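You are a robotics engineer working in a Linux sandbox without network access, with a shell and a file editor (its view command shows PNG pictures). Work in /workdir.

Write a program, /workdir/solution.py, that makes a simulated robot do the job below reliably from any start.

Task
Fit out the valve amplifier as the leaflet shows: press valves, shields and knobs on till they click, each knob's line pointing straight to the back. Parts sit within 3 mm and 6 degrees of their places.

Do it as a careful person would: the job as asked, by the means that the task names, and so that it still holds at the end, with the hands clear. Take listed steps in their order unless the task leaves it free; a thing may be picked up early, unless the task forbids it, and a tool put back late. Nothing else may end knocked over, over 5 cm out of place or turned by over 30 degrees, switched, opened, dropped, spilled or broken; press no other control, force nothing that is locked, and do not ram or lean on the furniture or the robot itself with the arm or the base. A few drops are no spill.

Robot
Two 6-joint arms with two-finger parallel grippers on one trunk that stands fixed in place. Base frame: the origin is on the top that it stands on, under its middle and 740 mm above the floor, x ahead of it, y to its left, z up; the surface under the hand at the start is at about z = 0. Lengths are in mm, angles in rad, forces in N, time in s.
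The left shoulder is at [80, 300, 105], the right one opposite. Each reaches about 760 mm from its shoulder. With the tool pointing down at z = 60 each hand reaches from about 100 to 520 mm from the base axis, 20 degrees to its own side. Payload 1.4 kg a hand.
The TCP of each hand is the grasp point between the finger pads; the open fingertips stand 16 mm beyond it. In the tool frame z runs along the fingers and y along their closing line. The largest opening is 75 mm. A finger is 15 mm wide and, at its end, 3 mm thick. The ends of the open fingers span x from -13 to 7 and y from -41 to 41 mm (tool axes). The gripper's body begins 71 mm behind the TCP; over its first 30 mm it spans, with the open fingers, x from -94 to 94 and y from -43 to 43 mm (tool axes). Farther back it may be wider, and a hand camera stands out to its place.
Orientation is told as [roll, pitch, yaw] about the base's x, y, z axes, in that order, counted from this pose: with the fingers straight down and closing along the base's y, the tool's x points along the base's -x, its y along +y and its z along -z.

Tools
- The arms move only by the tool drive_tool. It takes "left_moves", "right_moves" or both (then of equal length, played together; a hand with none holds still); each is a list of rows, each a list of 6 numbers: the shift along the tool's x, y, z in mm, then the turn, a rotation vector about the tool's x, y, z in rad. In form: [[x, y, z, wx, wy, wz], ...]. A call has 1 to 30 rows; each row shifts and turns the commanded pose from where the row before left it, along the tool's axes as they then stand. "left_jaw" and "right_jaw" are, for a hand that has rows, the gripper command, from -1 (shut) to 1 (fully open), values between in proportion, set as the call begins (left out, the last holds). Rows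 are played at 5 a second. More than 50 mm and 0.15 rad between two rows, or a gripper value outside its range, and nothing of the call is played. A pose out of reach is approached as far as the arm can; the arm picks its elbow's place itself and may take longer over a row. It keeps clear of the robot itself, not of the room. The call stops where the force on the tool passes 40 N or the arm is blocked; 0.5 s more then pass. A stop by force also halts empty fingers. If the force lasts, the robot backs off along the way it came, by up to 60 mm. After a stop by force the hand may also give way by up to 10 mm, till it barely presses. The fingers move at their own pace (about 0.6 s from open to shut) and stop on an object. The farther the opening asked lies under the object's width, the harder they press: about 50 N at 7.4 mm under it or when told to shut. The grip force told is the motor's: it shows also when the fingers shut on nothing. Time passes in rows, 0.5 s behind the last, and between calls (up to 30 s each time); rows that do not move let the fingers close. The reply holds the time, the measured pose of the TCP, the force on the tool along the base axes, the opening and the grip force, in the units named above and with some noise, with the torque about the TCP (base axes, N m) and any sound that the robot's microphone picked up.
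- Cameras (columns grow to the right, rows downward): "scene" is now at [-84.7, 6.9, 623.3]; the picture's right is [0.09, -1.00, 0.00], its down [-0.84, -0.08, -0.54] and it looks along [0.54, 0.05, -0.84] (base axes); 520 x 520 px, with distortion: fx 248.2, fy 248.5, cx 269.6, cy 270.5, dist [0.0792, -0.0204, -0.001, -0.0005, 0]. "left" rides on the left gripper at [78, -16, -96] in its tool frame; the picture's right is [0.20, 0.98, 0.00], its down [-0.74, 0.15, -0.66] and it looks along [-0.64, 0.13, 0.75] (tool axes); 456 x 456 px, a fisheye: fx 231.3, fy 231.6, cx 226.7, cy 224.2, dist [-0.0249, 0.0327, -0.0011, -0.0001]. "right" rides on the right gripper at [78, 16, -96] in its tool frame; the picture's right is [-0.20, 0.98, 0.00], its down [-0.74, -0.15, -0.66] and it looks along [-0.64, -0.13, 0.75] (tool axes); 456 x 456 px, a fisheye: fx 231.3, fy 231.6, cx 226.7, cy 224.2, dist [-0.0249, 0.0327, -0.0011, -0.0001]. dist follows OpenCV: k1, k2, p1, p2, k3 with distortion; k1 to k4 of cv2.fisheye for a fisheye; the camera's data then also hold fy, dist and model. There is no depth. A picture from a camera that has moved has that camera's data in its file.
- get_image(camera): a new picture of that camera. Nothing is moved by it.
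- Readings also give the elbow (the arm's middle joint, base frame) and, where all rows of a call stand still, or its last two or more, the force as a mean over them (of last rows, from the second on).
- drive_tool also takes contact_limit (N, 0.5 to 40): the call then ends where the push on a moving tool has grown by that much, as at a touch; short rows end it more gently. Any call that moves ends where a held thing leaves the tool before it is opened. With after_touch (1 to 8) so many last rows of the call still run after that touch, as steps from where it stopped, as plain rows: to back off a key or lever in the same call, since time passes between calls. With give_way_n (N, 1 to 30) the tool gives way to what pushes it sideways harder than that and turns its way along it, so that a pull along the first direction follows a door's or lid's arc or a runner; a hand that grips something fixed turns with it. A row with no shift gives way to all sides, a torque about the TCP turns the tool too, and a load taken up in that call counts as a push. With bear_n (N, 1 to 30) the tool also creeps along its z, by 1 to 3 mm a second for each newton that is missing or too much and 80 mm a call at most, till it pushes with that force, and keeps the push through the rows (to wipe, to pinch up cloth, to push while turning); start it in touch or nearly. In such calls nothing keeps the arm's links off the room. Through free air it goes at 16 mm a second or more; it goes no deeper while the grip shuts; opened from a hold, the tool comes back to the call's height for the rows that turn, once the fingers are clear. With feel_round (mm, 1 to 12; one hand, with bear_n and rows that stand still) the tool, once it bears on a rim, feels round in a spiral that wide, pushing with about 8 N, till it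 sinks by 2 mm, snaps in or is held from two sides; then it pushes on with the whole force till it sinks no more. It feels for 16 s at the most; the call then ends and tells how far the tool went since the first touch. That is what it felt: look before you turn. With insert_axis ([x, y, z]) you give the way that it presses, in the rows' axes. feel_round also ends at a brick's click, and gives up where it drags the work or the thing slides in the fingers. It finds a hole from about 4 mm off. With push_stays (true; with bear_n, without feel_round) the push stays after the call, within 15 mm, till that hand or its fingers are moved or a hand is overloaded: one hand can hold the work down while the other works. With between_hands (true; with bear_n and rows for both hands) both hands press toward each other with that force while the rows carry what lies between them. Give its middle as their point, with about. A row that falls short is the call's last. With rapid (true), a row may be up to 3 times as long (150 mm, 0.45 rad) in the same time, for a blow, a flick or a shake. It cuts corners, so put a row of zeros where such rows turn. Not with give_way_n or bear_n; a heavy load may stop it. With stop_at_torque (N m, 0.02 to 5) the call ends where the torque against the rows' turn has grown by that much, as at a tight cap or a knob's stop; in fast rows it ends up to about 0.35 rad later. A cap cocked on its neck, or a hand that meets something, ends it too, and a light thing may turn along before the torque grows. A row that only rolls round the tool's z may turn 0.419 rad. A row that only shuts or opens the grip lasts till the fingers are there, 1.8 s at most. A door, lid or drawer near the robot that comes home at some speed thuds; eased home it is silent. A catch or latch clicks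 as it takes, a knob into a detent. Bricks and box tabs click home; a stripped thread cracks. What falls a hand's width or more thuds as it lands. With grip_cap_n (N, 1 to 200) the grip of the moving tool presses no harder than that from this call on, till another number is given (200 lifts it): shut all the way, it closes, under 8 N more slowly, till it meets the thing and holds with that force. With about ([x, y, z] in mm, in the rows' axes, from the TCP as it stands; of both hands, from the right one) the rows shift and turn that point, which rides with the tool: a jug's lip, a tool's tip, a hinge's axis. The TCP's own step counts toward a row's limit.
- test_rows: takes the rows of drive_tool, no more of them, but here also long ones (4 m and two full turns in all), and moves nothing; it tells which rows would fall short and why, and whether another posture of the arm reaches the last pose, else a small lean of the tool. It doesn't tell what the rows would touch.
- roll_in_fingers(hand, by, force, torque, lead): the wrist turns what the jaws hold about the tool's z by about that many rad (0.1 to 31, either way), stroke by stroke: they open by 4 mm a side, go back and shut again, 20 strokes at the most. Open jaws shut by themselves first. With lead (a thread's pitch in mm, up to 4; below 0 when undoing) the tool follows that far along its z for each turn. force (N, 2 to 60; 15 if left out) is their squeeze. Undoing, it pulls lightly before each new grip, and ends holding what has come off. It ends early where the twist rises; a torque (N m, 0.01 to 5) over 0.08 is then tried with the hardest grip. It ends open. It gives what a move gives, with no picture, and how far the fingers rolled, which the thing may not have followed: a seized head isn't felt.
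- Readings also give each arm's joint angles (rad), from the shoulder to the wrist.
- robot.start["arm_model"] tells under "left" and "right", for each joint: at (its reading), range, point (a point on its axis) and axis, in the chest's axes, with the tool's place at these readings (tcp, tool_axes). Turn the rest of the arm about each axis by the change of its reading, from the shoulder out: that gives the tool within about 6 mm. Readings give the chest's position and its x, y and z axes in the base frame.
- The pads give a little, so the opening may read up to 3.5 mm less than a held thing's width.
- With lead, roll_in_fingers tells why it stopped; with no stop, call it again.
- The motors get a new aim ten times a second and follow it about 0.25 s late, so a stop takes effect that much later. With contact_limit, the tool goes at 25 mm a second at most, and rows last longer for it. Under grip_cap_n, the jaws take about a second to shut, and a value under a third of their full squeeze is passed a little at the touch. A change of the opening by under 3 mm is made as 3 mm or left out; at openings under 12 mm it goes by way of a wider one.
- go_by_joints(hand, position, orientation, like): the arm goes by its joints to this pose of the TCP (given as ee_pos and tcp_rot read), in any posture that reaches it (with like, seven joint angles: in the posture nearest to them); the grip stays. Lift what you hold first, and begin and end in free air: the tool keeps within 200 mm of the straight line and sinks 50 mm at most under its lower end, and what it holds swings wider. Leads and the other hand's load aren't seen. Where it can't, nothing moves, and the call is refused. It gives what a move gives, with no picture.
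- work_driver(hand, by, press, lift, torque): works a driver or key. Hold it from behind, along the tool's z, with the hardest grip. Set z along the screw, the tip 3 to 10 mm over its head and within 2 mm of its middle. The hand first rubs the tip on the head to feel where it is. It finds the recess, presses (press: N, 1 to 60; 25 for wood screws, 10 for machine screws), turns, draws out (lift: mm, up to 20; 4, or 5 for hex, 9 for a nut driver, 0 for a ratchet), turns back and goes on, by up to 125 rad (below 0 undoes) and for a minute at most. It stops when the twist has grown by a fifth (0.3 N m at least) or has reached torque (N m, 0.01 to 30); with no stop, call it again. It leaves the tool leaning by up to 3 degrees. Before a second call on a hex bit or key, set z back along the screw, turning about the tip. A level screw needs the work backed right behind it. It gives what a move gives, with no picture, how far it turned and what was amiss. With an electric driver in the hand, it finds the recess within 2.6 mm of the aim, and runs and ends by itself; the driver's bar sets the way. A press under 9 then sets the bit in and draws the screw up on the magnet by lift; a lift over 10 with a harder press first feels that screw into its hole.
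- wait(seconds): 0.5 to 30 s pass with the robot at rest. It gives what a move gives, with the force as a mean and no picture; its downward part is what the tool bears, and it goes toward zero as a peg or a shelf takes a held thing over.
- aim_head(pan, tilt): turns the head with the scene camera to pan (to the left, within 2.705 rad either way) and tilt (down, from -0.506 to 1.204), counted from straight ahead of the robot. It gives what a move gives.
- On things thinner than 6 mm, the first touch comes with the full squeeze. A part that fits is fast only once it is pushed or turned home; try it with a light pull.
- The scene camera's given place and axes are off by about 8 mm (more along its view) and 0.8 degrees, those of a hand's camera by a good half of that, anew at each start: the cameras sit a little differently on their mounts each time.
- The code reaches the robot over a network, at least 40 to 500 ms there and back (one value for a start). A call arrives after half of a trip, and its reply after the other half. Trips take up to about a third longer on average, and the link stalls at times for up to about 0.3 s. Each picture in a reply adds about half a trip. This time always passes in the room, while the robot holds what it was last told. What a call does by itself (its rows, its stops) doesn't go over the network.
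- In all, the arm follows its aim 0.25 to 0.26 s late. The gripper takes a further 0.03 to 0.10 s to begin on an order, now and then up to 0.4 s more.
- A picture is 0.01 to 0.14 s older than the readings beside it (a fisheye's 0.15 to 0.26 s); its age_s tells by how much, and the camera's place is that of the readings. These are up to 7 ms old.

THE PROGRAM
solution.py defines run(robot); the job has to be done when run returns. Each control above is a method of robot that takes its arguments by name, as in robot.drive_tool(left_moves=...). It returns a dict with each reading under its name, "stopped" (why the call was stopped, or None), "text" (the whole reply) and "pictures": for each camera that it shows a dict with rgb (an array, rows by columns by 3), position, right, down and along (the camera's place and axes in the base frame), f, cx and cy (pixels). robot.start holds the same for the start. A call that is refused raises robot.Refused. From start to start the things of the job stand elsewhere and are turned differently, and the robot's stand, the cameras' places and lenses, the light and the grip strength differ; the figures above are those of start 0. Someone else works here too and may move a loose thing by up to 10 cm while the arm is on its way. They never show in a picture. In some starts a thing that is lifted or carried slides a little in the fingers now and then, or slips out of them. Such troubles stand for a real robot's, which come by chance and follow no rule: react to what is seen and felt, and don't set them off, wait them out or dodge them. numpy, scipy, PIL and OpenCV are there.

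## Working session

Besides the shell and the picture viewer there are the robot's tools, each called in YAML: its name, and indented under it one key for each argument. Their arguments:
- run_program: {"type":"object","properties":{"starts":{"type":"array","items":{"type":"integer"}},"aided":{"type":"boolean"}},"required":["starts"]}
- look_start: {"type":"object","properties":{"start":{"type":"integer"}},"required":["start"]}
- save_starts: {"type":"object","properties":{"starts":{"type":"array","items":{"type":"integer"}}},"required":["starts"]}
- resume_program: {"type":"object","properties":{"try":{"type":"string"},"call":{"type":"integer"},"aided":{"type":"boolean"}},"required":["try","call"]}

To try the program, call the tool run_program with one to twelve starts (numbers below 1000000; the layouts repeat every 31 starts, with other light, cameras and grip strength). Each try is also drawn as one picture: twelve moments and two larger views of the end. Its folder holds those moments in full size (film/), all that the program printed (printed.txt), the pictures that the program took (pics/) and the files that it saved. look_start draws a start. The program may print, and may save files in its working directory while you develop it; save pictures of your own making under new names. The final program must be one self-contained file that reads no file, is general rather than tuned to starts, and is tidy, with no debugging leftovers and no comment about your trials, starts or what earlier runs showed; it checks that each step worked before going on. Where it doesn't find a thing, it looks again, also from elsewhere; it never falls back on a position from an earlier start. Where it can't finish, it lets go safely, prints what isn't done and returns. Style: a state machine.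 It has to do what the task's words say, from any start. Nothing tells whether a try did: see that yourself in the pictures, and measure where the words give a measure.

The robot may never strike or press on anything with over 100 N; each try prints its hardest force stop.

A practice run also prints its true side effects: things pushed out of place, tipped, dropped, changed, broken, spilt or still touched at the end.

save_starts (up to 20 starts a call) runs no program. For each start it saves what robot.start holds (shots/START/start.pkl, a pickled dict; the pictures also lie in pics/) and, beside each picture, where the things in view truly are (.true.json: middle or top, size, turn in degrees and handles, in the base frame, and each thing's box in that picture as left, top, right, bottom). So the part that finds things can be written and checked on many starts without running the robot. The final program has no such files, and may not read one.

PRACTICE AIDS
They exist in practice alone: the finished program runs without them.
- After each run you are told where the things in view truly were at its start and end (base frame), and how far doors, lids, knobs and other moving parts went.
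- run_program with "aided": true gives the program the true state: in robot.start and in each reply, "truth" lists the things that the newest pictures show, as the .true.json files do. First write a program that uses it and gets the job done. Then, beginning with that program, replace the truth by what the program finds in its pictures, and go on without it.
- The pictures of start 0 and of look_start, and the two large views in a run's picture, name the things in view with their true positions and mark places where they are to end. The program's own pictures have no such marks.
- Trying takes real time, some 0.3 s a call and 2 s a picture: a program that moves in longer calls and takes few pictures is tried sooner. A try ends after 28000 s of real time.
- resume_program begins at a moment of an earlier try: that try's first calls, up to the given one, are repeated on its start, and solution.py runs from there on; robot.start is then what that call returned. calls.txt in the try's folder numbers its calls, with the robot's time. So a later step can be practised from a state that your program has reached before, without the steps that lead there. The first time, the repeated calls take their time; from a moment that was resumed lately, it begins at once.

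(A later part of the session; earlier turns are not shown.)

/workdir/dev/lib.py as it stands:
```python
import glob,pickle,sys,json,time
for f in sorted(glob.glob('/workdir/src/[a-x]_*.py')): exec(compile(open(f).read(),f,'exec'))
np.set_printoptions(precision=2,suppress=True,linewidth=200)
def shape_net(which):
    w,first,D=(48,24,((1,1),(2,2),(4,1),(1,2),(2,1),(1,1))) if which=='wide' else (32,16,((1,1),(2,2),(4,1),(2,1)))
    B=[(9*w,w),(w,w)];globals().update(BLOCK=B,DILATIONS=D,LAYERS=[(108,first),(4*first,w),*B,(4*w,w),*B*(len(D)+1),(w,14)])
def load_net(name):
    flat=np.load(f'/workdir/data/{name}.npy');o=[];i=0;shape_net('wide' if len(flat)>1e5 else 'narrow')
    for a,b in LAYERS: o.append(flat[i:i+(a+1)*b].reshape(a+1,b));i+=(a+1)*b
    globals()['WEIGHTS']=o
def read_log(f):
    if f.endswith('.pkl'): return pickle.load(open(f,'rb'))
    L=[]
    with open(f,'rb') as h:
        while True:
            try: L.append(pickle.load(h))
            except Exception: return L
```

```bash
cd /workdir && ls -la . src dev | head -100 && tail -5 data/net1.log && ps aux | grep -c train.py && wc -l src/*.py
```

```text
.:
total 232
drwxr-xr-x 14 agent agent   4096 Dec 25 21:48 .
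drwxr-xr-x 22 root  root    4096 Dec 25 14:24 ..
-rw-r--r--  1 agent agent    245 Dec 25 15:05 build.py
drwxr-xr-x  2 agent agent   4096 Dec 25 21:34 data
drwxr-xr-x  2 agent agent   4096 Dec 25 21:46 dev
-rw-r--r--  1 agent agent   1015 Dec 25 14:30 kin.py
-rw-r--r--  1 agent agent    849 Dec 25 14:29 lst.py
-rw-r--r--  1 agent agent    588 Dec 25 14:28 mont.py
drwxr-xr-x  2 agent agent   4096 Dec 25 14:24 pics
drwxr-xr-x 49 agent agent   4096 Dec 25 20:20 runs
drwxr-xr-x  2 agent agent   4096 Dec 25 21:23 sets
drwxr-xr-x 33 agent agent   4096 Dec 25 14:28 shots
-rw-r--r--  1 agent agent 161709 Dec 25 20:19 solution.py
drwxr-xr-x  2 agent agent   4096 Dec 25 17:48 src
drwxr-xr-x  2 agent agent   4096 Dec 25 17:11 src_v0
drwxr-xr-x  2 agent agent   4096 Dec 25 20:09 src_v1
drwxr-xr-x  2 agent agent   4096 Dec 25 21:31 src_v2
drwxr-xr-x  2 agent agent   4096 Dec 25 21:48 src_v3
drwxr-xr-x  3 agent agent   4096 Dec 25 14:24 start0

dev:
total 49000
drwxr-xr-x  2 agent agent     4096 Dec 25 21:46 .
drwxr-xr-x 14 agent agent     4096 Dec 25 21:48 ..
-rw-r--r--  1 agent agent     2906 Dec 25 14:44 amp.py
-rw-r--r--  1 agent agent     8228 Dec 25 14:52 base.py
-rw-r--r--  1 agent agent   858339 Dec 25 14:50 cal.pkl
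-rw-r--r--  1 agent agent     1289 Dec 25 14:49 cal1.py
-rw-r--r--  1 agent agent     2667 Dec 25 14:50 cal2.py
-rw-r--r--  1 agent agent     6767 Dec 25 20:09 collect.py
-rw-r--r--  1 agent agent      428 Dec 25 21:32 ed.py
-rw-r--r--  1 agent agent     1241 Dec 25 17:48 embed.py
-rw-r--r--  1 agent agent      553 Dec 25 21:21 flip.py
-rw-r--r--  1 agent agent     1896 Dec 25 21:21 flips.txt
-rw-r--r--  1 agent agent     1964 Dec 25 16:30 lab0.py
-rw-r--r--  1 agent agent      285 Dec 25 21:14 label_all.sh
-rw-r--r--  1 agent agent    10925 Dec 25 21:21 labels.py
-rw-r--r--  1 agent agent     1806 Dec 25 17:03 labels0.py
-rw-r--r--  1 agent agent      918 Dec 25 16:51 layouts.py
-rw-r--r--  1 agent agent      894 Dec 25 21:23 lib.py
-rw-r--r--  1 agent agent   788964 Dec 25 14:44 map.pkl
-rw-r--r--  1 agent agent 24518214 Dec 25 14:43 map0.pkl
-rw-r--r--  1 agent agent     2886 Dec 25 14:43 meas.py
-rw-r--r--  1 agent agent     1149 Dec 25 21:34 mk_layouts.py
-rw-r--r--  1 agent agent     2275 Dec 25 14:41 mkmap.py
-rw-r--r--  1 agent agent     2537 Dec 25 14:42 mkmap2.py
-rw-r--r--  1 agent agent     2542 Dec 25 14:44 mkmap3.py
-rw-r--r--  1 agent agent      137 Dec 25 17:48 names.py
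-rw-r--r--  1 agent agent      697 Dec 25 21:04 notes.sh
-rw-r--r--  1 agent agent      968 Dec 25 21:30 p_seq.py
-rw-r--r--  1 agent agent      257 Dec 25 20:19 pack.py
-rw-r--r--  1 agent agent 23729332 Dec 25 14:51 pics1.pkl
-rw-r--r--  1 agent agent     1539 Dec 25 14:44 print.b64
-rw-r--r--  1 agent agent      603 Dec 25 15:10 show.py
-rw-r--r--  1 agent agent     5690 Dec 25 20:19 spy.py
-rw-r--r--  1 agent agent     1183 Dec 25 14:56 stiff.py
-rw-r--r--  1 agent agent     1532 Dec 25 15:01 t_cal.py
-rw-r--r--  1 agent agent     2191 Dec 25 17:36 t_find.py
-rw-r--r--  1 agent agent     1678 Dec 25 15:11 t_fric.py
-rw-r--r--  1 agent agent     1637 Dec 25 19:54 t_held.py
-rw-r--r--  1 agent agent      849 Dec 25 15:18 t_id.py
-rw-r--r--  1 agent agent     1619 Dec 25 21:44 t_line.py
-rw-r--r--  1 agent agent      900 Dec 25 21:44 t_line2.py
-rw-r--r--  1 agent agent     2054 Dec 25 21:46 t_line3.py
-rw-r--r--  1 agent agent     2193 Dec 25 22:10 t_plan.py
-rw-r--r--  1 agent agent     1748 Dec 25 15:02 t_self.py
-rw-r--r--  1 agent agent     1393 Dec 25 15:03 t_self2.py
-rw-r--r--  1 agent agent    11133 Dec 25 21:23 train.py
-rw-r--r--  1 agent agent    10277 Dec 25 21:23 train_v0.py
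-rw-r--r--  1 agent agent     2509 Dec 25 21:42 truth.py
-rw-r--r--  1 agent agent      744 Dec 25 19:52 v_al.py
-rw-r--r--  1 agent agent      791 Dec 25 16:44 v_knob.py
-rw-r--r--  1 agent agent     1101 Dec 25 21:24 v_lab.py
-rw-r--r--  1 agent agent      937 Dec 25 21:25 v_seq.py
-rw-r--r--  1 agent agent     1464 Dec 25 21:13 v_tracks.py
-rw-r--r--  1 agent agent     1703 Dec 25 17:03 vis.py
-rw-r--r--  1 agent agent     3373 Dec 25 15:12 x1.py
-rw-r--r--  1 agent agent     1844 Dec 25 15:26 x2.py
-rw-r--r--  1 agent agent     4029 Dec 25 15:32 x3.py
-rw-r--r--  1 agent agent     6224 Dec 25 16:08 x4.py
-rw-r--r--  1 agent agent     5607 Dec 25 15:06 x_common.py

src:
total 192
drwxr-xr-x  2 agent agent  4096 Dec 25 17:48 .
drwxr-xr-x 14 agent agent  4096 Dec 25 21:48 ..
-rw-r--r--  1 agent agent  8773 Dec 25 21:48 a_geometry.py
-rw-r--r--  1 agent agent 11685 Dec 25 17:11 b_amp.py
-rw-r--r--  1 agent agent  8627 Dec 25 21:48 c_space.py
-rw-r--r--  1 agent agent 12746 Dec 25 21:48 d_arm.py
-rw-r--r--  1 agent agent  4308 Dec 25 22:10 e_parts.py
-rw-r--r--  1 agent agent 11729 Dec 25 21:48 f_sight.py
-rw-r--r--  1 agent agent  8060 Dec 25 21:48 f_table.py
-rw-r--r--  1 agent agent  8962 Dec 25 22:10 g_plan.py
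-rw-r--r--  1 agent agent 26666 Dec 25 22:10 h_job.py
-rw-r--r--  1 agent agent 62475 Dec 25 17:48 w_weights.py
20000 1876s ce 0.421 err 2.06 pooled [1.36 2.22 1.59 2.36]
22000 2144s ce 0.420 err 2.06 pooled [1.38 2.25 1.59 2.37]
24000 2372s ce 0.416 err 2.02 pooled [1.38 2.2  1.56 2.33]
26000 2636s ce 0.406 err 2.03 pooled [1.38 2.23 1.57 2.35]
28000 2895s ce 0.402 err 2.02 pooled [1.38 2.22 1.55 2.28]
3
   235 src/a_geometry.py
   212 src/b_amp.py
   173 src/c_space.py
   248 src/d_arm.py
   103 src/e_parts.py
   230 src/f_sight.py
   135 src/f_table.py
   157 src/g_plan.py
   518 src/h_job.py
   486 src/w_weights.py
  2497 total
```

```bash
cd /workdir && cat build.py dev/spy.py dev/names.py dev/embed.py
```

```text
import glob,sys
parts=[open(f).read() for f in sorted(glob.glob('/workdir/src/[a-x]_*.py'))]
for f in sys.argv[1:]: parts.append(open(f).read())
open('/workdir/solution.py','w').write(''.join(parts))
compile(''.join(parts),'solution.py','exec')


import pickle, time, traceback
np.set_printoptions(precision=1, suppress=True, linewidth=200)
_print = print
def print(*a, end='\n'):
    with open('notes.txt', 'a') as f: f.write(' '.join(map(str, a)) + end)
class Enough(Exception): pass
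MINUTES, CALLS = 42, 2800
class Spy(Job):
    def __init__(s, robot):
        super().__init__(robot); s.file = open('log.pkl', 'wb'); s.tag = ''; s.last = {}; s.now = 0; s.f = 0; s.calls = 0; s.t0 = time.time(); s.n = 0; s.truths = []
        s.rng = np.random.default_rng(int(abs(robot.start['pictures']['scene']['position'][0]) * 1000))
        get, drive, look, push = robot.get_image, robot.drive_tool, Arm.look, Arm.push
        def get_image(camera): s.calls += 1; s.last = get(camera=camera); return s.last
        def drive_tool(**k):
            s.calls += 1
            if s.calls > CALLS or time.time() - s.t0 > 60 * MINUTES: raise Enough
            r = drive(**k); s.now = r['time_s']; heard = [l[7:] for l in r['text'].split('\n') if l.startswith('heard') and l[7:] != 'snap']
            if r['stopped'] or 'out of reach' in r['text']:
                a = s.arms['right_moves' in k]
                print(f'\n  !! {s.tag} t={s.now} #{s.n}', a.name, 'q', np.round(a.joints_in(r), 2).tolist(), 'F', r[a.name + '_ft_force'], 'f', round(s.f), '|', ' / '.join(l for l in r['text'].split('\n') if not l.startswith(('left_', 'right_', 'chest', 'head', 'time', 'stops so')) and 'joints allow' not in l)[:200].replace('the commanded pose is now the measured one', ''))
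            elif heard: print(f' HEARD({heard[0]} {s.tag} #{s.n})', end='')
            return r
        def look_(a, pushing=False):
            v = look(a, pushing); s.log(v, pushing); return v
        def push_(a, T, p, f):
            s.f = f; push(a, T, p, f)
            if a.clicked: print(f' SNAP {f:.0f}', end='')
        robot.get_image, robot.drive_tool, Arm.look, Arm.push = get_image, drive_tool, look_, push_
        for name in 'start calibrate survey choose inspect make_plan pick lift carry align press retry release leave put_down review recover'.split():
            def state(name=name, f=getattr(s, name)):
                s.tag = name; r = f(); getattr(s, 'after_' + name, lambda: 0)(); return r
            state.__name__ = name; setattr(s, name, state)
    def after_start(s):
        w = s.arms[0].root @ inv(s.arms[0].cal.base); s.amp = np.round((w[:3, 3] - [35, 0, 0]) / 50) * 50 + [35, 0, 0]
    def log(s, v, pushing):
        v.truth = [t for t in s.last.get('truth', []) if t['name'] in NAMES]; s.n += 1
        s.truths = v.truth + s.truths[:600]; o = s.other(v.arm)
        pic = dict(s.last['pictures'][v.arm.name]); rgb = pic.pop('rgb')
        jpg = cv2.imencode('.jpg', np.asarray(rgb), [cv2.IMWRITE_JPEG_QUALITY, 95, cv2.IMWRITE_JPEG_SAMPLING_FACTOR, cv2.IMWRITE_JPEG_SAMPLING_FACTOR_444])[1].tobytes()
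        pickle.dump(dict(pic=pic, jpg=jpg, T=v.T, tool=v.tool, cam=v.arm.name, tag=s.tag, truth=s.last.get('truth', []), patches=v.patches, amp=s.amp, q=v.arm.q, pushing=pushing, time=s.now, opening=v.arm.opening, spread=getattr(v, 'spread', None),
            others=np.concatenate([np.column_stack([c.points, c.radii * f]) for c, f in zip(o.solids(), (.8, .8, .8, .8, 1))]).astype('f'), loose=[(KINDS.index(p.kind), p.T) for p in s.table.loose],
            held=(s.held.kind.name, s.held.T, s.plan.arm.name, s.plan.arm.T) if s.held else None), s.file); s.file.flush()
    def error(s, p, n=40):
        L = [t for t in s.truths[:n] if NAMES[t['name']] is p.kind]
        if not L: return np.zeros(3), '?'
        D = [norm(t['centre'] - s.amp - p.centre) for t in L]; t = L[next(i for i, d in enumerate(D) if d < min(D) + 12)]; d = p.centre - t['centre'] + s.amp
        return d, f"[{d[0]:.1f} {d[1]:.1f} {d[2]:.1f}] t{p.tilt / DEG:.0f}/{t['tilt']}" + (f" y{wrap(np.arctan2(p.T[1, 0], p.T[0, 0]) - (t['yaw'] + 90) * DEG) / DEG:.0f}" if p.kind is KNOB else '')
    def after_survey(s):
        print(f'\nSURVEY t={s.now:.0f} found', len(s.table.loose), 'lacking', [s.table.lacking(k) for k in KINDS], [(p.kind.name, p.centre.round(), s.error(p, 600)[1]) for p in s.table.loose if norm(s.error(p, 600)[0]) > 4], end='')
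    def after_inspect(s): print(f'\n#{s.n}', s.part.kind.name[:6], s.part.centre.round().astype(int).tolist(), s.error(s.part)[1], end='')
    def after_make_plan(s):
        p = s.plan; g = p.grasp; print(f' {p.arm.name[0]}{p.cost:.0f}@{np.arctan2(-g[2, 0], -g[2, 2]) / DEG:.0f}', 'seat' if p.seat else f'rest{p.goal.tilt / DEG:.0f}', end='')
    def after_carry(s): print('' if s.watcher else ' NOWATCH' if s.plan.seat else ' toRest', end='')
    def measure_held(s, *a, **k):
        old = s.held; s.seen = s.measure(*a, **k); d = norm(old.ends - s.held.ends).max()
        if d > 4: print(f' (shift {d:.0f} {s.tag})', end='')
        return s.seen
    def measure(s, *a, **k): return super().measure_held(*a, **k)
    def after_align(s): print(' | al', s.error(s.seen)[1], end='')
    def after_retry(s): print(' RETRY', end='')
    def after_leave(s): print(' LEFT', end='')
    def after_put_down(s): s.plan.arm.look(); print(' PUT', s.error(s.table.loose[-1])[1], end='')
    def after_release(s): print(' =>', s.error(s.plan.seat, 14)[1], end='')
    def after_review(s): print(f'\nREVIEW t={s.now:.0f}', [s.error(p, 60)[1] for p in s.table.fitted if p.kind is KNOB or norm(s.error(p, 60)[0]) > 1.8])
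def run(robot):
    s = Spy(robot)
    try: s.run()
    except Enough: print('\nENOUGH fitted', len(s.table.fitted))
    except Exception: print(traceback.format_exc()); _print('CRASH')
    print(f'calls {s.calls} pictures {s.n} minutes {(time.time() - s.t0) / 60:.0f} cpu {time.process_time():.0f}')
NAMES = {'small preamp valve': PREAMP, 'power valve': POWER, 'rectifier valve': RECTIFIER, 'valve shield': SHIELD, 'control knob': KNOB}
exec(open('dev/lib.py').read());load_net(sys.argv[1]);levels=float(sys.argv[2]);Q=[];scales=[]
for W in WEIGHTS:
    s=float(f'{max(W[1:].std()/(levels if len(W)==289 else 4*levels),np.abs(W).max()/127):.3g}');scales.append(s);Q.append(np.round(W/s).clip(-127,127).astype(np.int8).ravel())
c=zlib.compressobj(9,zlib.DEFLATED,15,9,zlib.Z_HUFFMAN_ONLY);t=base64.b85encode(c.compress(np.concatenate(Q).tobytes())+c.flush()).decode()
open('src/w_weights.py','w').write('''

# ---------------------------------------------------------------- the network's weights

def unpack_weights(scales, text):
    """A matrix for each layer, with the biases in its first row; they are kept as whole multiples of its scale."""
    numbers = np.frombuffer(zlib.decompress(base64.b85decode(text)), np.int8).astype(np.float32)
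    pieces = np.split(numbers, np.cumsum([(inputs + 1) * outputs for inputs, outputs in LAYERS]))
    return [scale * piece.reshape(-1, outputs) for scale, piece, (_, outputs) in zip(scales, pieces, LAYERS)]


WEIGHTS = unpack_weights(
    ['''+', '.join(map(str,scales[:len(scales)//2]))+',\n     '+', '.join(map(str,scales[len(scales)//2:]))+'],\n'+'\n'.join(f"    '{t[i:i+124]}'" for i in range(0,len(t),124))+')\n');print(len(t))
```

```bash
cd /workdir && cat src/h_job.py
```

```text
# ---------------------------------------------------------------- the job

SEARCH = [np.zeros(3)] * 3 + [turn(2, k * 2.4) @ EX * (1.2 + 0.1 * k) for k in range(9)]
MOST_ROUNDS, MOST_SETBACKS = 70, 80


class Job:
    """The state machine: each state is a method that does one step, checks it, and gives the next state."""

    def __init__(self, robot):
        self.robot, self.rng, self.arms, self.table = robot, np.random.default_rng(0), [], None
        self.seats, self.part, self.plan, self.hold, self.watcher = [], None, None, None, None
        self.reaching, self.reviewed, self.last_seen, self.posts, self.refitted = False, False, {}, [], []
        self.rounds = self.searches = self.mishaps = self.misses = 0

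    def run(self):
        state, setbacks = self.start, 0
        while state and setbacks < MOST_SETBACKS:
            try:
                state = state()
            except (Setback, self.robot.Refused) as setback:
                print(f'Setback in {state.__name__}: {setback}')
                state, setbacks = self.recover, setbacks + 1
        self.finish()

    # -------- moving

    @property
    def held(self):
        """The part in the fingers, in the tool's frame."""
        return self.hold and self.hold.aimed

    def other(self, arm):
        return self.arms[arm is self.arms[0]]

    def obstacles(self, arm, but=None):
        return self.table.solids(but) + self.other(arm).solids()

    def space(self, arm, avoid=(), opening=None):
        load = self.held.balls() if self.hold and arm is self.plan.arm else None
        return Space(arm, [*self.obstacles(arm), *avoid], opening, load)

    def go(self, arm, q, avoid=(), **options):
        space = self.space(arm, avoid, options.get('opening'))
        for _ in range(3):
            way = space.route(arm.q, q, self.rng)
            if way is not None and arm.can_follow(way):
                return arm.glide(way, **options)
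        raise NoWay(f'there is no clear way for the {arm.name} arm')

    def make_room(self, arm):
        """A short move to where an arm has more room."""
        steps, space = self.rng.normal(size=(300, 6)), self.space(arm)
        steps *= self.rng.uniform(25, 70, (300, 1)) / travel(steps)[:, None]
        room = np.array([space.clearances(arm.q + fraction * steps).clip(max=25) for fraction in (0, 0.15, 0.4, 0.7, 1)])
        worth = np.where((room > room[0].clip(max=10) - 1).all((0, 2)), room[-1].sum(1) - steps[:, 1:3].sum(1), -np.inf)
        if worth.max() > -np.inf:
            with suppress(NoWay):
                arm.follow([arm.q, arm.q + steps[worth.argmax()]], pace=12)

    def park(self, *arms, avoid=()):
        for arm in arms:
            if travel(arm.q - arm.rest) > 25:
                try:
                    self.go(arm, arm.rest, avoid)
                except NoWay:
                    self.make_room(self.other(arm))
                    self.make_room(arm)
                    self.go(arm, arm.rest)
            if arm.opening < 70:
                arm.grip(75)

    def let_go(self):
        """Opens the fingers and draws them back, as far as that way is clear."""
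        arm, self.hold = self.plan.arm, None
        arm.grip(self.plan.opening)
        way = arm.line(backed(arm.T))
        room = self.space(arm).clearances(np.array(way))[:, 1:]
        self.reaching, clear = False, np.cumprod((room > room[0].clip(max=0) - 3).all(1)).sum()
        if clear > 1:
            arm.follow(way[:clear], pace=12)

    def lay_down(self):
        """Lowers the held part till it touches something, and lets go."""
        arm, part = self.plan.arm, self.held.changed(self.plan.arm.T)
        self.last_seen[part.kind] = part.centre
        with suppress(Setback):
            arm.follow(arm.line(moved(arm.T, (self.table.ground(part.centre) - part.ends[:, 2].min()) * EZ)), contact_limit=12)
        self.let_go()

    # -------- looking

    def views_of(self, target, count, but=None, distance=(130, 200), steepness=0.4, avoid=(), earlier=()):
        """Pictures of a target, from directions that differ as much as they can from each other and from earlier ones."""
        views = []
        for arm in sorted(self.arms, key=lambda arm: norm(arm.cal.base[:3, 3] - target)):
            if len(views) < count:
                self.park(self.other(arm), avoid=avoid)
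                q, eyes = viewpoints(arm, self.obstacles(arm, but), target, self.rng, distance, steepness, avoid)
                towards, left = unit(eyes - target), np.ones(len(q), bool)
                while len(views) < count and left.any() and (~left).sum() < count + 4:
                    variety = np.min([left * 0.9] + [norm(towards - unit(v.eye - target)) for v in (*earlier, *views)], 0)
                    best = np.where(left, variety + 0.3 * towards[:, 2] - travel(q - arm.q) / 2500, -np.inf).argmax()
                    left[best] = False
                    with suppress(NoWay):
                        self.go(arm, q[best], avoid)
                        views.append(arm.look())
        return views

    def scan(self, tiles, focus):
        """Gives views till each tile has been seen from two sides, first those near the focus."""
        targets = np.array([tile + (self.table.ground(tile) + 25) * EZ for tile in tiles])
        seen, last, views = np.zeros(len(tiles)), np.zeros((len(tiles), 3)), []
        while seen.min() < 2:
            k = np.where(seen < 2, norm(targets - focus), np.inf).argmin()
            target = (targets[k] + targets[(seen < 2) & (norm(targets - targets[k]) < 170)].mean(0)) / 2
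            seen[k] += 0.5
            for view in self.views_of(target, 1, None, (170, 240), 0.65, UNSEEN, views):
                towards = unit(view.eye - targets)
                shown = (norm(targets - view.eye) < 285) & (towards[:, 2] > 0.55) & (norm(towards - last) > 0.35) & \
                    view.inside(view.project(targets), 45) & unhidden(view.eye, targets, self.table.solids() + [view.hand])
                seen[shown], last[shown] = np.floor(seen[shown]) + 1, towards[shown]
                views.append(view)
                yield view

    def post_watcher(self):
        """Takes the free arm to where its camera sees the held part over its seat, unlike all cameras before."""
        plan, arm, watcher, kind = self.plan, self.plan.arm, self.other(self.plan.arm), self.held.kind
        foot, low = plan.seat.ends[0] + (kind.entry + 7) * EZ, moved(self.goal_tool(), (kind.entry + 7) * EZ)
        home = arm.readings_for(self.goal_tool())
        leading = home + arm.push_lead(home, foot, min(arm.push_limit(home, foot), HARDEST_PUSH))
        taken = [solid for q in (arm.q, home, leading, arm.readings_for(backed(low))) for solid in arm.solids(q, plan.opening, 21)]
        q, eyes = viewpoints(watcher, self.table.solids(), foot, self.rng, (140, 280), 0.25, taken, 16000)
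        if len(q):
            around = [solid for solid in self.table.solids() if solid.distance(foot) > 2] + arm.solids(arm.readings_for(low), margin=0)
            shown = sum(share * unhidden(eyes, foot + height * kind.length * EZ, around, 0.06)
                        for height, share in ((0.05, 3), (0.3, 2), (0.6, 1), (0.9, 1)))
            lettering = sum(unhidden(eyes, np.array([x, y, DECK + 3]), around) for x, y, _, _ in PATCHES[::2])
            towards, own = unit(eyes - foot), unit(apply(low, arm.cal.mount[:3, 3]) - foot)
            novelty = np.min([norm(np.cross(towards, other)) for other in (own, *self.posts)], 0)
            worth = (shown + 0.5) * lettering.clip(max=9) * novelty * np.sqrt(norm(towards[:, :2]) * towards[:, 2].clip(max=0.55)) \
                / (norm(eyes - foot) + 30)
            for k in np.argsort(-worth)[:4]:
                with suppress(NoWay):
                    self.go(watcher, q[k])
                    self.watcher, self.posts = watcher, self.posts + [towards[k]]
                    return

    def check_place(self):
        """The part is where the hand is going; small differences are taken over."""
        part, view = self.plan.part, self.plan.arm.look()
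        seen, support = refined(part, [view], (0.7, 0.7, 0.01 if part.tilt < 5 * DEG else 5, 6, 6, 1))
        if support.sum() > 0.15 and norm(seen.ends - part.ends).max() < 11:
            part.T = seen.T
        elif part.tries % 3:
            raise Setback(f'the {part.kind.name} is not where it was')

    def look_after(self, part, views):
        """Takes over small moves of a part that the views happen to show; tells whether it is still there."""
        seen, support = self.table.settled(part, self.table.plain_views(part, views))
        if np.sort(support)[:-1].sum() > 0.6:
            part.T = seen.T
        return not len(support) or support.max() > 0.1

    def lose(self, part):
        print(f'A {part.kind.name} is not where it was.')
        (self.table.fitted if part in SEATS else self.table.loose).remove(part)
        self.last_seen[part.kind], self.searches = part.centre, 0

    def verify(self, seat, views):
        """Takes a part off the list of the fitted ones if the views show that it isn't home."""
        part, support = refined(seat, views, (4, 4, 0.01, 1.5, 1.5, 5))
        if support.sum() > 0.9 and part.ends[0, 2] > seat.ends[0, 2] + 4:
            print(f'A {seat.kind.name} is not home.')
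            self.table.fitted.remove(seat)
            self.table.loose.append(part)
        elif len(self.table.plain_views(seat, views)) > 1 and support.max() < 0.1:
            self.lose(seat)
        elif seat.kind is KNOB and self.refitted.count(seat) < 2:
            knob, worth = with_line(part, views)
            if worth > 0.5 and knob.T[0, 0] < np.cos(4.5 * DEG):
                print("A knob's line does not point to the back.")
                self.table.fitted.remove(seat)
                self.table.loose.append(knob)
                self.refitted.append(seat)

    # -------- the held part

    def holds(self):
        return -6 < self.plan.arm.opening - self.plan.grip.width < 8

    def measure_held(self, watched=False, pushing=False):
        """Looks at how the part sits in the fingers; gives the part in the world."""
        own, outside = self.plan.arm.look(pushing), self.watcher.look() if watched and self.watcher else None
        if not self.holds():
            raise Setback(f'the {self.held.kind.name} has slipped from the fingers')
        if pushing:
            self.hold.loosen(3, 1.2)
        if self.plan.grip is self.held.kind.across:
            self.hold.see(own, outside, len(self.posts))
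        return self.held.changed(own.tool)

    def goal_tool(self):
        """The pose of the tool, near the planned one, that brings the part as it is now held to the goal."""
        goal, R = self.plan.goal, self.plan.goal_tool[:3, :3]
        if self.plan.seat and self.held.kind is KNOB:
            return goal.T @ inv(self.held.T)
        R = swing(R @ self.held.axis, goal.axis) @ R
        return pose(R, goal.ends[0] - R @ self.held.ends[0])

    def over_valve(self):
        """Whether the hand holds a shield that is well down over the valve of its seat."""
        if self.held.kind is not SHIELD or not self.plan.seat:
            return False
        offset = apply(self.plan.arm.T, self.held.ends[0]) - self.plan.seat.ends[0]
        return norm(offset[:2]) < 8 and offset[2] < 42

    def twist_to(self, T):
        """How far the tool has to turn to take the pose T; it must be able to."""
        arm = self.plan.arm
        twist = norm(rotvec(T[:3, :3] @ arm.T[:3, :3].T))
        if twist > (10 if self.over_valve() else 25) * DEG or joint_margin(arm.readings_for(self.goal_tool())) < 0.03:
            raise Setback(f'the {self.held.kind.name} has turned in the fingers')
        return twist

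    # -------- states

    def start(self):
        picture = self.robot.start['pictures']['scene']
        for pan, tilt in ((0, 1.0), (0.3, 0.9), (-0.3, 0.9), (0, 0.7)):
            world = locate_amplifier(View(picture, given_pose(picture)))
            if world is not None:
                self.table, self.arms = Table(world), [Arm(self.robot, name, world) for name in SIDE]
                return self.calibrate
            self.robot.aim_head(pan=pan, tilt=tilt)
            picture = self.robot.get_image(camera='scene')['pictures']['scene']
        return None

    def calibrate(self):
        """Each arm looks at the print on the deck from a dozen postures that differ as much as they can."""
        for arm in self.arms:
            self.park(*self.arms, avoid=UNSEEN)
            q, _ = viewpoints(arm, self.obstacles(arm), np.array([-25, 0, DECK + 20]), self.rng, (180, 250), 0.55, UNSEEN)
            visited = [arm.q]
            while len(arm.cal.samples) < 12 and len(visited) < min(25, len(q)):
                visited.append(q[(norm(q[:, None] - visited).min(1) * (len(visited) > 1) - 0.15 * norm(q - arm.q)).argmax()])
                with suppress(NoWay):
                    self.go(arm, visited[-1], UNSEEN)
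                    arm.look()
            if len(arm.cal.samples) < 12:
                raise Setback(f'the {arm.name} camera does not find the print')
        return self.survey

    def survey(self):
        """Looks at the table on both sides of the amplifier, for the boards and the parts."""
        table = self.table
        views = [view for side in (-1, 1) for view in self.scan(TILES[side * TILES[:, 1] > 200], [165, 440 * side, 0])]
        table.boards = {side: T for side in (-1, 1) if (T := locate_board(views, side)) is not None}
        if len(table.boards) < 2:
            raise Setback('the boards are not both in sight')
        table.find_parts([find for view in views for find in table.finds_in(view)], views)
        return self.choose

    def search(self):
        """Looks for parts that are lacking, from where one was last seen outwards."""
        table, views, finds = self.table, [], []
        self.searches += 1
        kind = next(kind for kind in KINDS if table.lacking(kind))
        for view in self.scan(TILES, self.last_seen.get(kind, [0, -295 if kind in (SHIELD, KNOB) else 295, 0])):
            views.append(view)
            finds += table.finds_in(view)
            table.find_parts(finds, views, len(views) > 12)
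            if not table.lacking(kind):
                self.searches = 0
                break
        return self.choose

    def choose(self):
        """Takes up the first of the leaflet's steps that isn't done, with a part that is in its way or easy to take."""
        table, self.plan, self.watcher, self.posts = self.table, None, None, []
        self.seats = next(filter(None, ([seat for seat in step if seat not in table.fitted] for step in STEPS)), [])
        self.rounds += 1
        if any(arm.popped for arm in self.arms) or not self.seats and not self.reviewed:
            return self.review
        if not self.seats or self.rounds > MOST_ROUNDS:
            return None
        parts = [part for part in table.loose if part.kind is self.seats[0].kind]
        if table.lacking(*KINDS) and self.searches < (1 if parts else 4):
            return self.search
        if not parts:
            return None
        self.part = min(parts, key=lambda part: part.tries - 3 * any(map(part.blocks, self.seats)) + 0.5 * part.tilt)
        self.part.tries += 1
        return self.inspect

    def inspect(self):
        """A close look at the chosen part from several sides, till it is clear how it lies; and at its neighbours."""
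        part, table, views = self.part, self.table, []
        for count in (2 if part.tilt < 5 * DEG else 3, 2, 2):
            views += self.views_of(part.centre, count, part, steepness=0.75 if part.kind is KNOB else 0.4, earlier=views)
            seen, support, lead = table.any_way_up(part, views)
            seen, worth = with_line(seen, views) if part.kind is KNOB else (seen, 1)
            if lead > (1.0 if seen.tilt < 1 * DEG else 1.6) and (worth > 0.5 or seen.tilt > 45 * DEG) or \
                    support.sum() < 0.15 and len(table.plain_views(part, views)) > 1:
                break
        if np.sort(support)[:-1].sum() < 0.35:
            table.mistaken.append(part)
            self.lose(part)
            return self.choose
        part.T = (seen if part.kind is KNOB else Part(part.kind, np.eye(4)).placed(seen.centre, seen.axis)).T
        gone = [other for other in table.loose if 0 < norm(other.centre - part.centre) < 140 and not self.look_after(other, views)]
        for other in gone * (part.tries < 3):
            self.lose(other)
        return self.choose if gone and part.tries < 3 else self.make_plan

    def make_plan(self):
        part, table = self.part, self.table
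        seats = [seat for seat in self.seats if part.stands_at(seat)] or \
            [seat for seat in self.seats if not any(other.blocks(seat) for other in table.loose if other is not part)] or self.seats
        obstacles = {arm: table.solids(part) + self.other(arm).solids(self.other(arm).rest, 75) for arm in self.arms}
        kind, planners = part.kind, []
        for grip, play, count in [(kind.across, 13, 40), (kind.across, 7, 80), (kind.by_ends, 13, 80)][:3 if kind.by_ends else 2]:
            planners.append(Planner(table, obstacles, part, grip, grip.width + play, self.rng))
            plan = planners[-1].direct(seats, part)
            if plan.cost > (99 if part.stands_at(seats[0]) else 16 + 8 * part.tries):
                plan = min(plan, planners[-1].by_way_of_rest(planners[0], seats, count) or plan, key=lambda plan: plan.cost)
            if plan.cost < np.inf:
                self.plan = plan
                return self.pick
        raise Setback(f'no grasp reaches the {part.kind.name}')

    def pick(self):
        plan, arm, part = self.plan, self.plan.arm, self.plan.part
        self.park(self.other(arm))
        self.go(arm, arm.readings_for(backed(part.T @ plan.grasp)), opening=plan.opening)
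        self.check_place()
        arm.settle(backed(part.T @ plan.grasp), 4)
        self.reaching = True
        arm.follow(arm.line(part.T @ plan.grasp), pace=12)
        self.check_place()
        arm.settle(part.T @ plan.grasp, 2.5)
        arm.aim(np.zeros(3), (part.T @ plan.grasp)[:3, 3], within=1.0, tries=3)
        arm.grip(0, plan.grip.force)
        if not self.holds():
            raise Setback(f'the fingers closed to {arm.opening:.0f} mm on the {part.kind.name}')
        self.hold, self.misses, self.mishaps = Hold(part.changed(inv(arm.T))), 0, 0
        self.table.loose.remove(part)
        if plan.seat and part.stands_at(plan.seat) and part.kind is not KNOB and part.tries < 4:
            self.post_watcher()
            self.measure_held(True)
            return self.align if part.kind is SHIELD else self.press
        return self.lift

    def lift(self):
        arm, part = self.plan.arm, self.measure_held()
        self.park(self.other(arm))
        self.watcher, self.posts = None, []
        clear = [seat.ends[0, 2] + part.kind.lift + 6 for seat in SEATS if part.stands_at(seat)]
        arm.follow(arm.line(moved(arm.T, (max(clear[0] - part.ends[0, 2], 2) if clear else 26) * EZ)), pace=8)
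        self.measure_held()
        return self.carry

    def carry(self):
        plan, arm = self.plan, self.plan.arm
        planner = Planner(self.table, {arm: self.obstacles(arm)}, plan.part, plan.grip, plan.opening, self.rng)
        goals = chain([plan.goal] * (self.mishaps < 3), islice(planner.resting_places(arm), 200), [plan.part])
        self.plan = plan = planner.onward(plan, inv(self.held.T), goals) or plan
        self.go(arm, arm.readings_for(moved(self.goal_tool(), (plan.part.kind.lift + 12 if plan.seat else 24) * EZ)))
        if not plan.seat:
            return self.put_down
        self.misses = 0
        self.post_watcher()
        return self.line_up

    def line_up(self):
        """Brings the part straight above its seat; a shield must be well centred before it goes down over its valve."""
        arm, seat, kind = self.plan.arm, self.plan.seat, self.held.kind
        for attempt in range(6):
            self.measure_held(True)
            above = moved(self.goal_tool(), kind.lift * EZ)
            twist, offset = self.twist_to(above), apply(arm.T, self.held.ends[0]) - seat.ends[0] - kind.lift * EZ
            if twist < 2.5 * DEG and norm(offset[:2]) < 2 + 0.2 * attempt:
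                return self.align
            arm.follow(arm.line(above), pace=6)
            if kind is not SHIELD:
                return self.align
            arm.aim(self.held.ends[0], seat.ends[0] + kind.lift * EZ, within=0.8, tries=3)
        raise Setback(f'the {kind.name} does not come to rest above its seat')

    def align(self):
        """Brings the foot to where the shoulder alone lowers it into the mouth of the seat."""
        arm, kind = self.plan.arm, self.held.kind
        shift = kind.entry * EZ + SEARCH[self.misses]
        mouth = self.plan.seat.ends[0] + shift
        for attempt in range(8):
            foot = self.held.ends[0]
            hover = arm.raised(moved(self.goal_tool(), shift), foot, 7)
            if self.twist_to(hover) > (1.5 + 0.25 * attempt) * DEG or not 3 < (apply(arm.T, foot) - mouth)[2] < 12:
                arm.follow(arm.line(hover), pace=6)
            elif attempt and norm(arm.wrist_step(foot, mouth)[1]) < 0.45 + 0.07 * attempt:
                return self.press
            arm.aim(foot, mouth)
            self.measure_held(True)
        if norm(arm.wrist_step(self.held.ends[0], mouth)[1]) > 3:
            raise Setback(f'the {kind.name} does not come to the mouth of its seat')
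        return self.press

    def press(self):
        """Tries lightly whether the part has found its way in, then pushes harder and harder till it clicks."""
        arm, seat, kind, foot = self.plan.arm, self.plan.seat, self.held.kind, self.held.ends[0]
        level, goal, arm.clicked = seat.ends[0, 2], self.goal_tool(), False
        limit = min(arm.push_limit(arm.readings_for(goal), seat.ends[0]), HARDEST_PUSH, kind.snap + 8)
        trial = min(kind.trial, limit)
        arm.sink(foot, min(level + kind.entry - (6 if kind is KNOB else 3), apply(arm.T, foot)[2] - 1))
        arm.push_till_click(goal, foot, (trial / 2, trial) if trial else ())
        if not arm.clicked:
            inside = self.measure_held(True, True).ends[0, 2] < level + kind.sunk
            if not inside and not self.misses % 2:
                return self.retry
            if inside and kind is KNOB:
                goal = self.goal_tool()
                arm.follow(arm.line(moved(goal, 2 * EZ)), pace=5)
        arm.push_till_click(goal, foot, np.linspace(trial, limit, int((limit - trial) / 4) + 2)[1:])
        if arm.clicked:
            return self.release
        if kind.least - 1 < limit < kind.snap > kind.least and \
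                (kind is SHIELD or self.measure_held(True, True).ends[0, 2] < level + kind.sunk - 2):
            return self.leave
        return self.retry

    def retry(self):
        """Lifts the part for a try a little to the side; one that stays down at its seat is fast already."""
        arm, seat, kind = self.plan.arm, self.plan.seat, self.held.kind
        self.misses += 1
        arm.relax()
        arm.sink(self.held.ends[0], seat.ends[0, 2] + kind.entry + 7)
        if self.misses % 4 == 2:
            self.post_watcher()
        if self.measure_held(True, True).ends[0, 2] < seat.ends[0, 2] + 2:
            return self.release
        if self.misses == len(SEARCH):
            raise Setback(f'the {kind.name} does not find its way in')
        return self.align

    def release(self):
        arm, seat = self.plan.arm, self.plan.seat
        self.table.fitted.append(seat)
        self.hold, self.reviewed = None, False
        arm.relax()
        self.let_go()
        self.verify(seat, [arm.look()] + ([self.watcher.look()] if self.watcher else []))
        return self.choose

    def leave(self):
        """This grasp can't press the part home; it stays standing in its seat, to be taken again from above."""
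        self.table.loose.append(Part(self.held.kind, moved(self.plan.seat.T, 5 * EZ), self.plan.part.tries // 2))
        self.hold = None
        self.plan.arm.relax()
        self.let_go()
        return self.choose

    def put_down(self):
        arm = self.plan.arm
        self.measure_held()
        self.twist_to(self.goal_tool())
        arm.settle(moved(self.goal_tool(), 20 * EZ), 6)
        arm.follow(arm.line(moved(self.goal_tool(), -1.5 * EZ)), pace=6)
        self.table.loose.append(Part(self.held.kind, arm.T @ self.held.T, self.plan.part.tries))
        self.let_go()
        return self.choose

    def review(self):
        """Looks at all that is fitted and not hidden under a shield."""
        views = [view for y in (70, -70) for view in self.views_of(np.array([-40, y, DECK + 20]), 2, None, (150, 210), 0.75)]
        self.reviewed = True
        for arm in self.arms:
            arm.popped = False
        for seat in list(self.table.fitted):
            if not any(other.kind is SHIELD and other is not seat and other.blocks(seat) for other in self.table.fitted + self.table.loose):
                self.verify(seat, views)
        return self.choose

    def recover(self):
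        """After a setback the hand comes clear, with the part if it still holds it."""
        if not self.table:
            return None
        if self.hold:
            self.mishaps += 1
            with suppress(Setback):
                self.plan.arm.relax()
            if self.holds() and self.mishaps < 6:
                self.hold.loosen(5, 2)
                return self.leave if self.over_valve() else self.lift
            self.last_seen[self.held.kind], self.searches = apply(self.plan.arm.T, self.held.centre), 0
            if self.holds():
                self.lay_down()
        if self.reaching:
            self.reaching = False
            self.let_go()
        if any(len(arm.cal.samples) < 12 for arm in self.arms):
            return self.calibrate
        return self.choose if len(self.table.boards) == 2 else self.survey

    def finish(self):
        with suppress(Setback, self.robot.Refused):
            if self.hold:
                self.lay_down()
        for arm in self.arms * 2:
            with suppress(Setback, self.robot.Refused):
                self.park(arm)
        undone = [seat.kind.name for seat in SEATS if not self.table or seat not in self.table.fitted]
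        print('Not fitted: ' + ', '.join(undone) if undone else 'All valves, shields and knobs are fitted.')


def run(robot):
    Job(robot).run()
```

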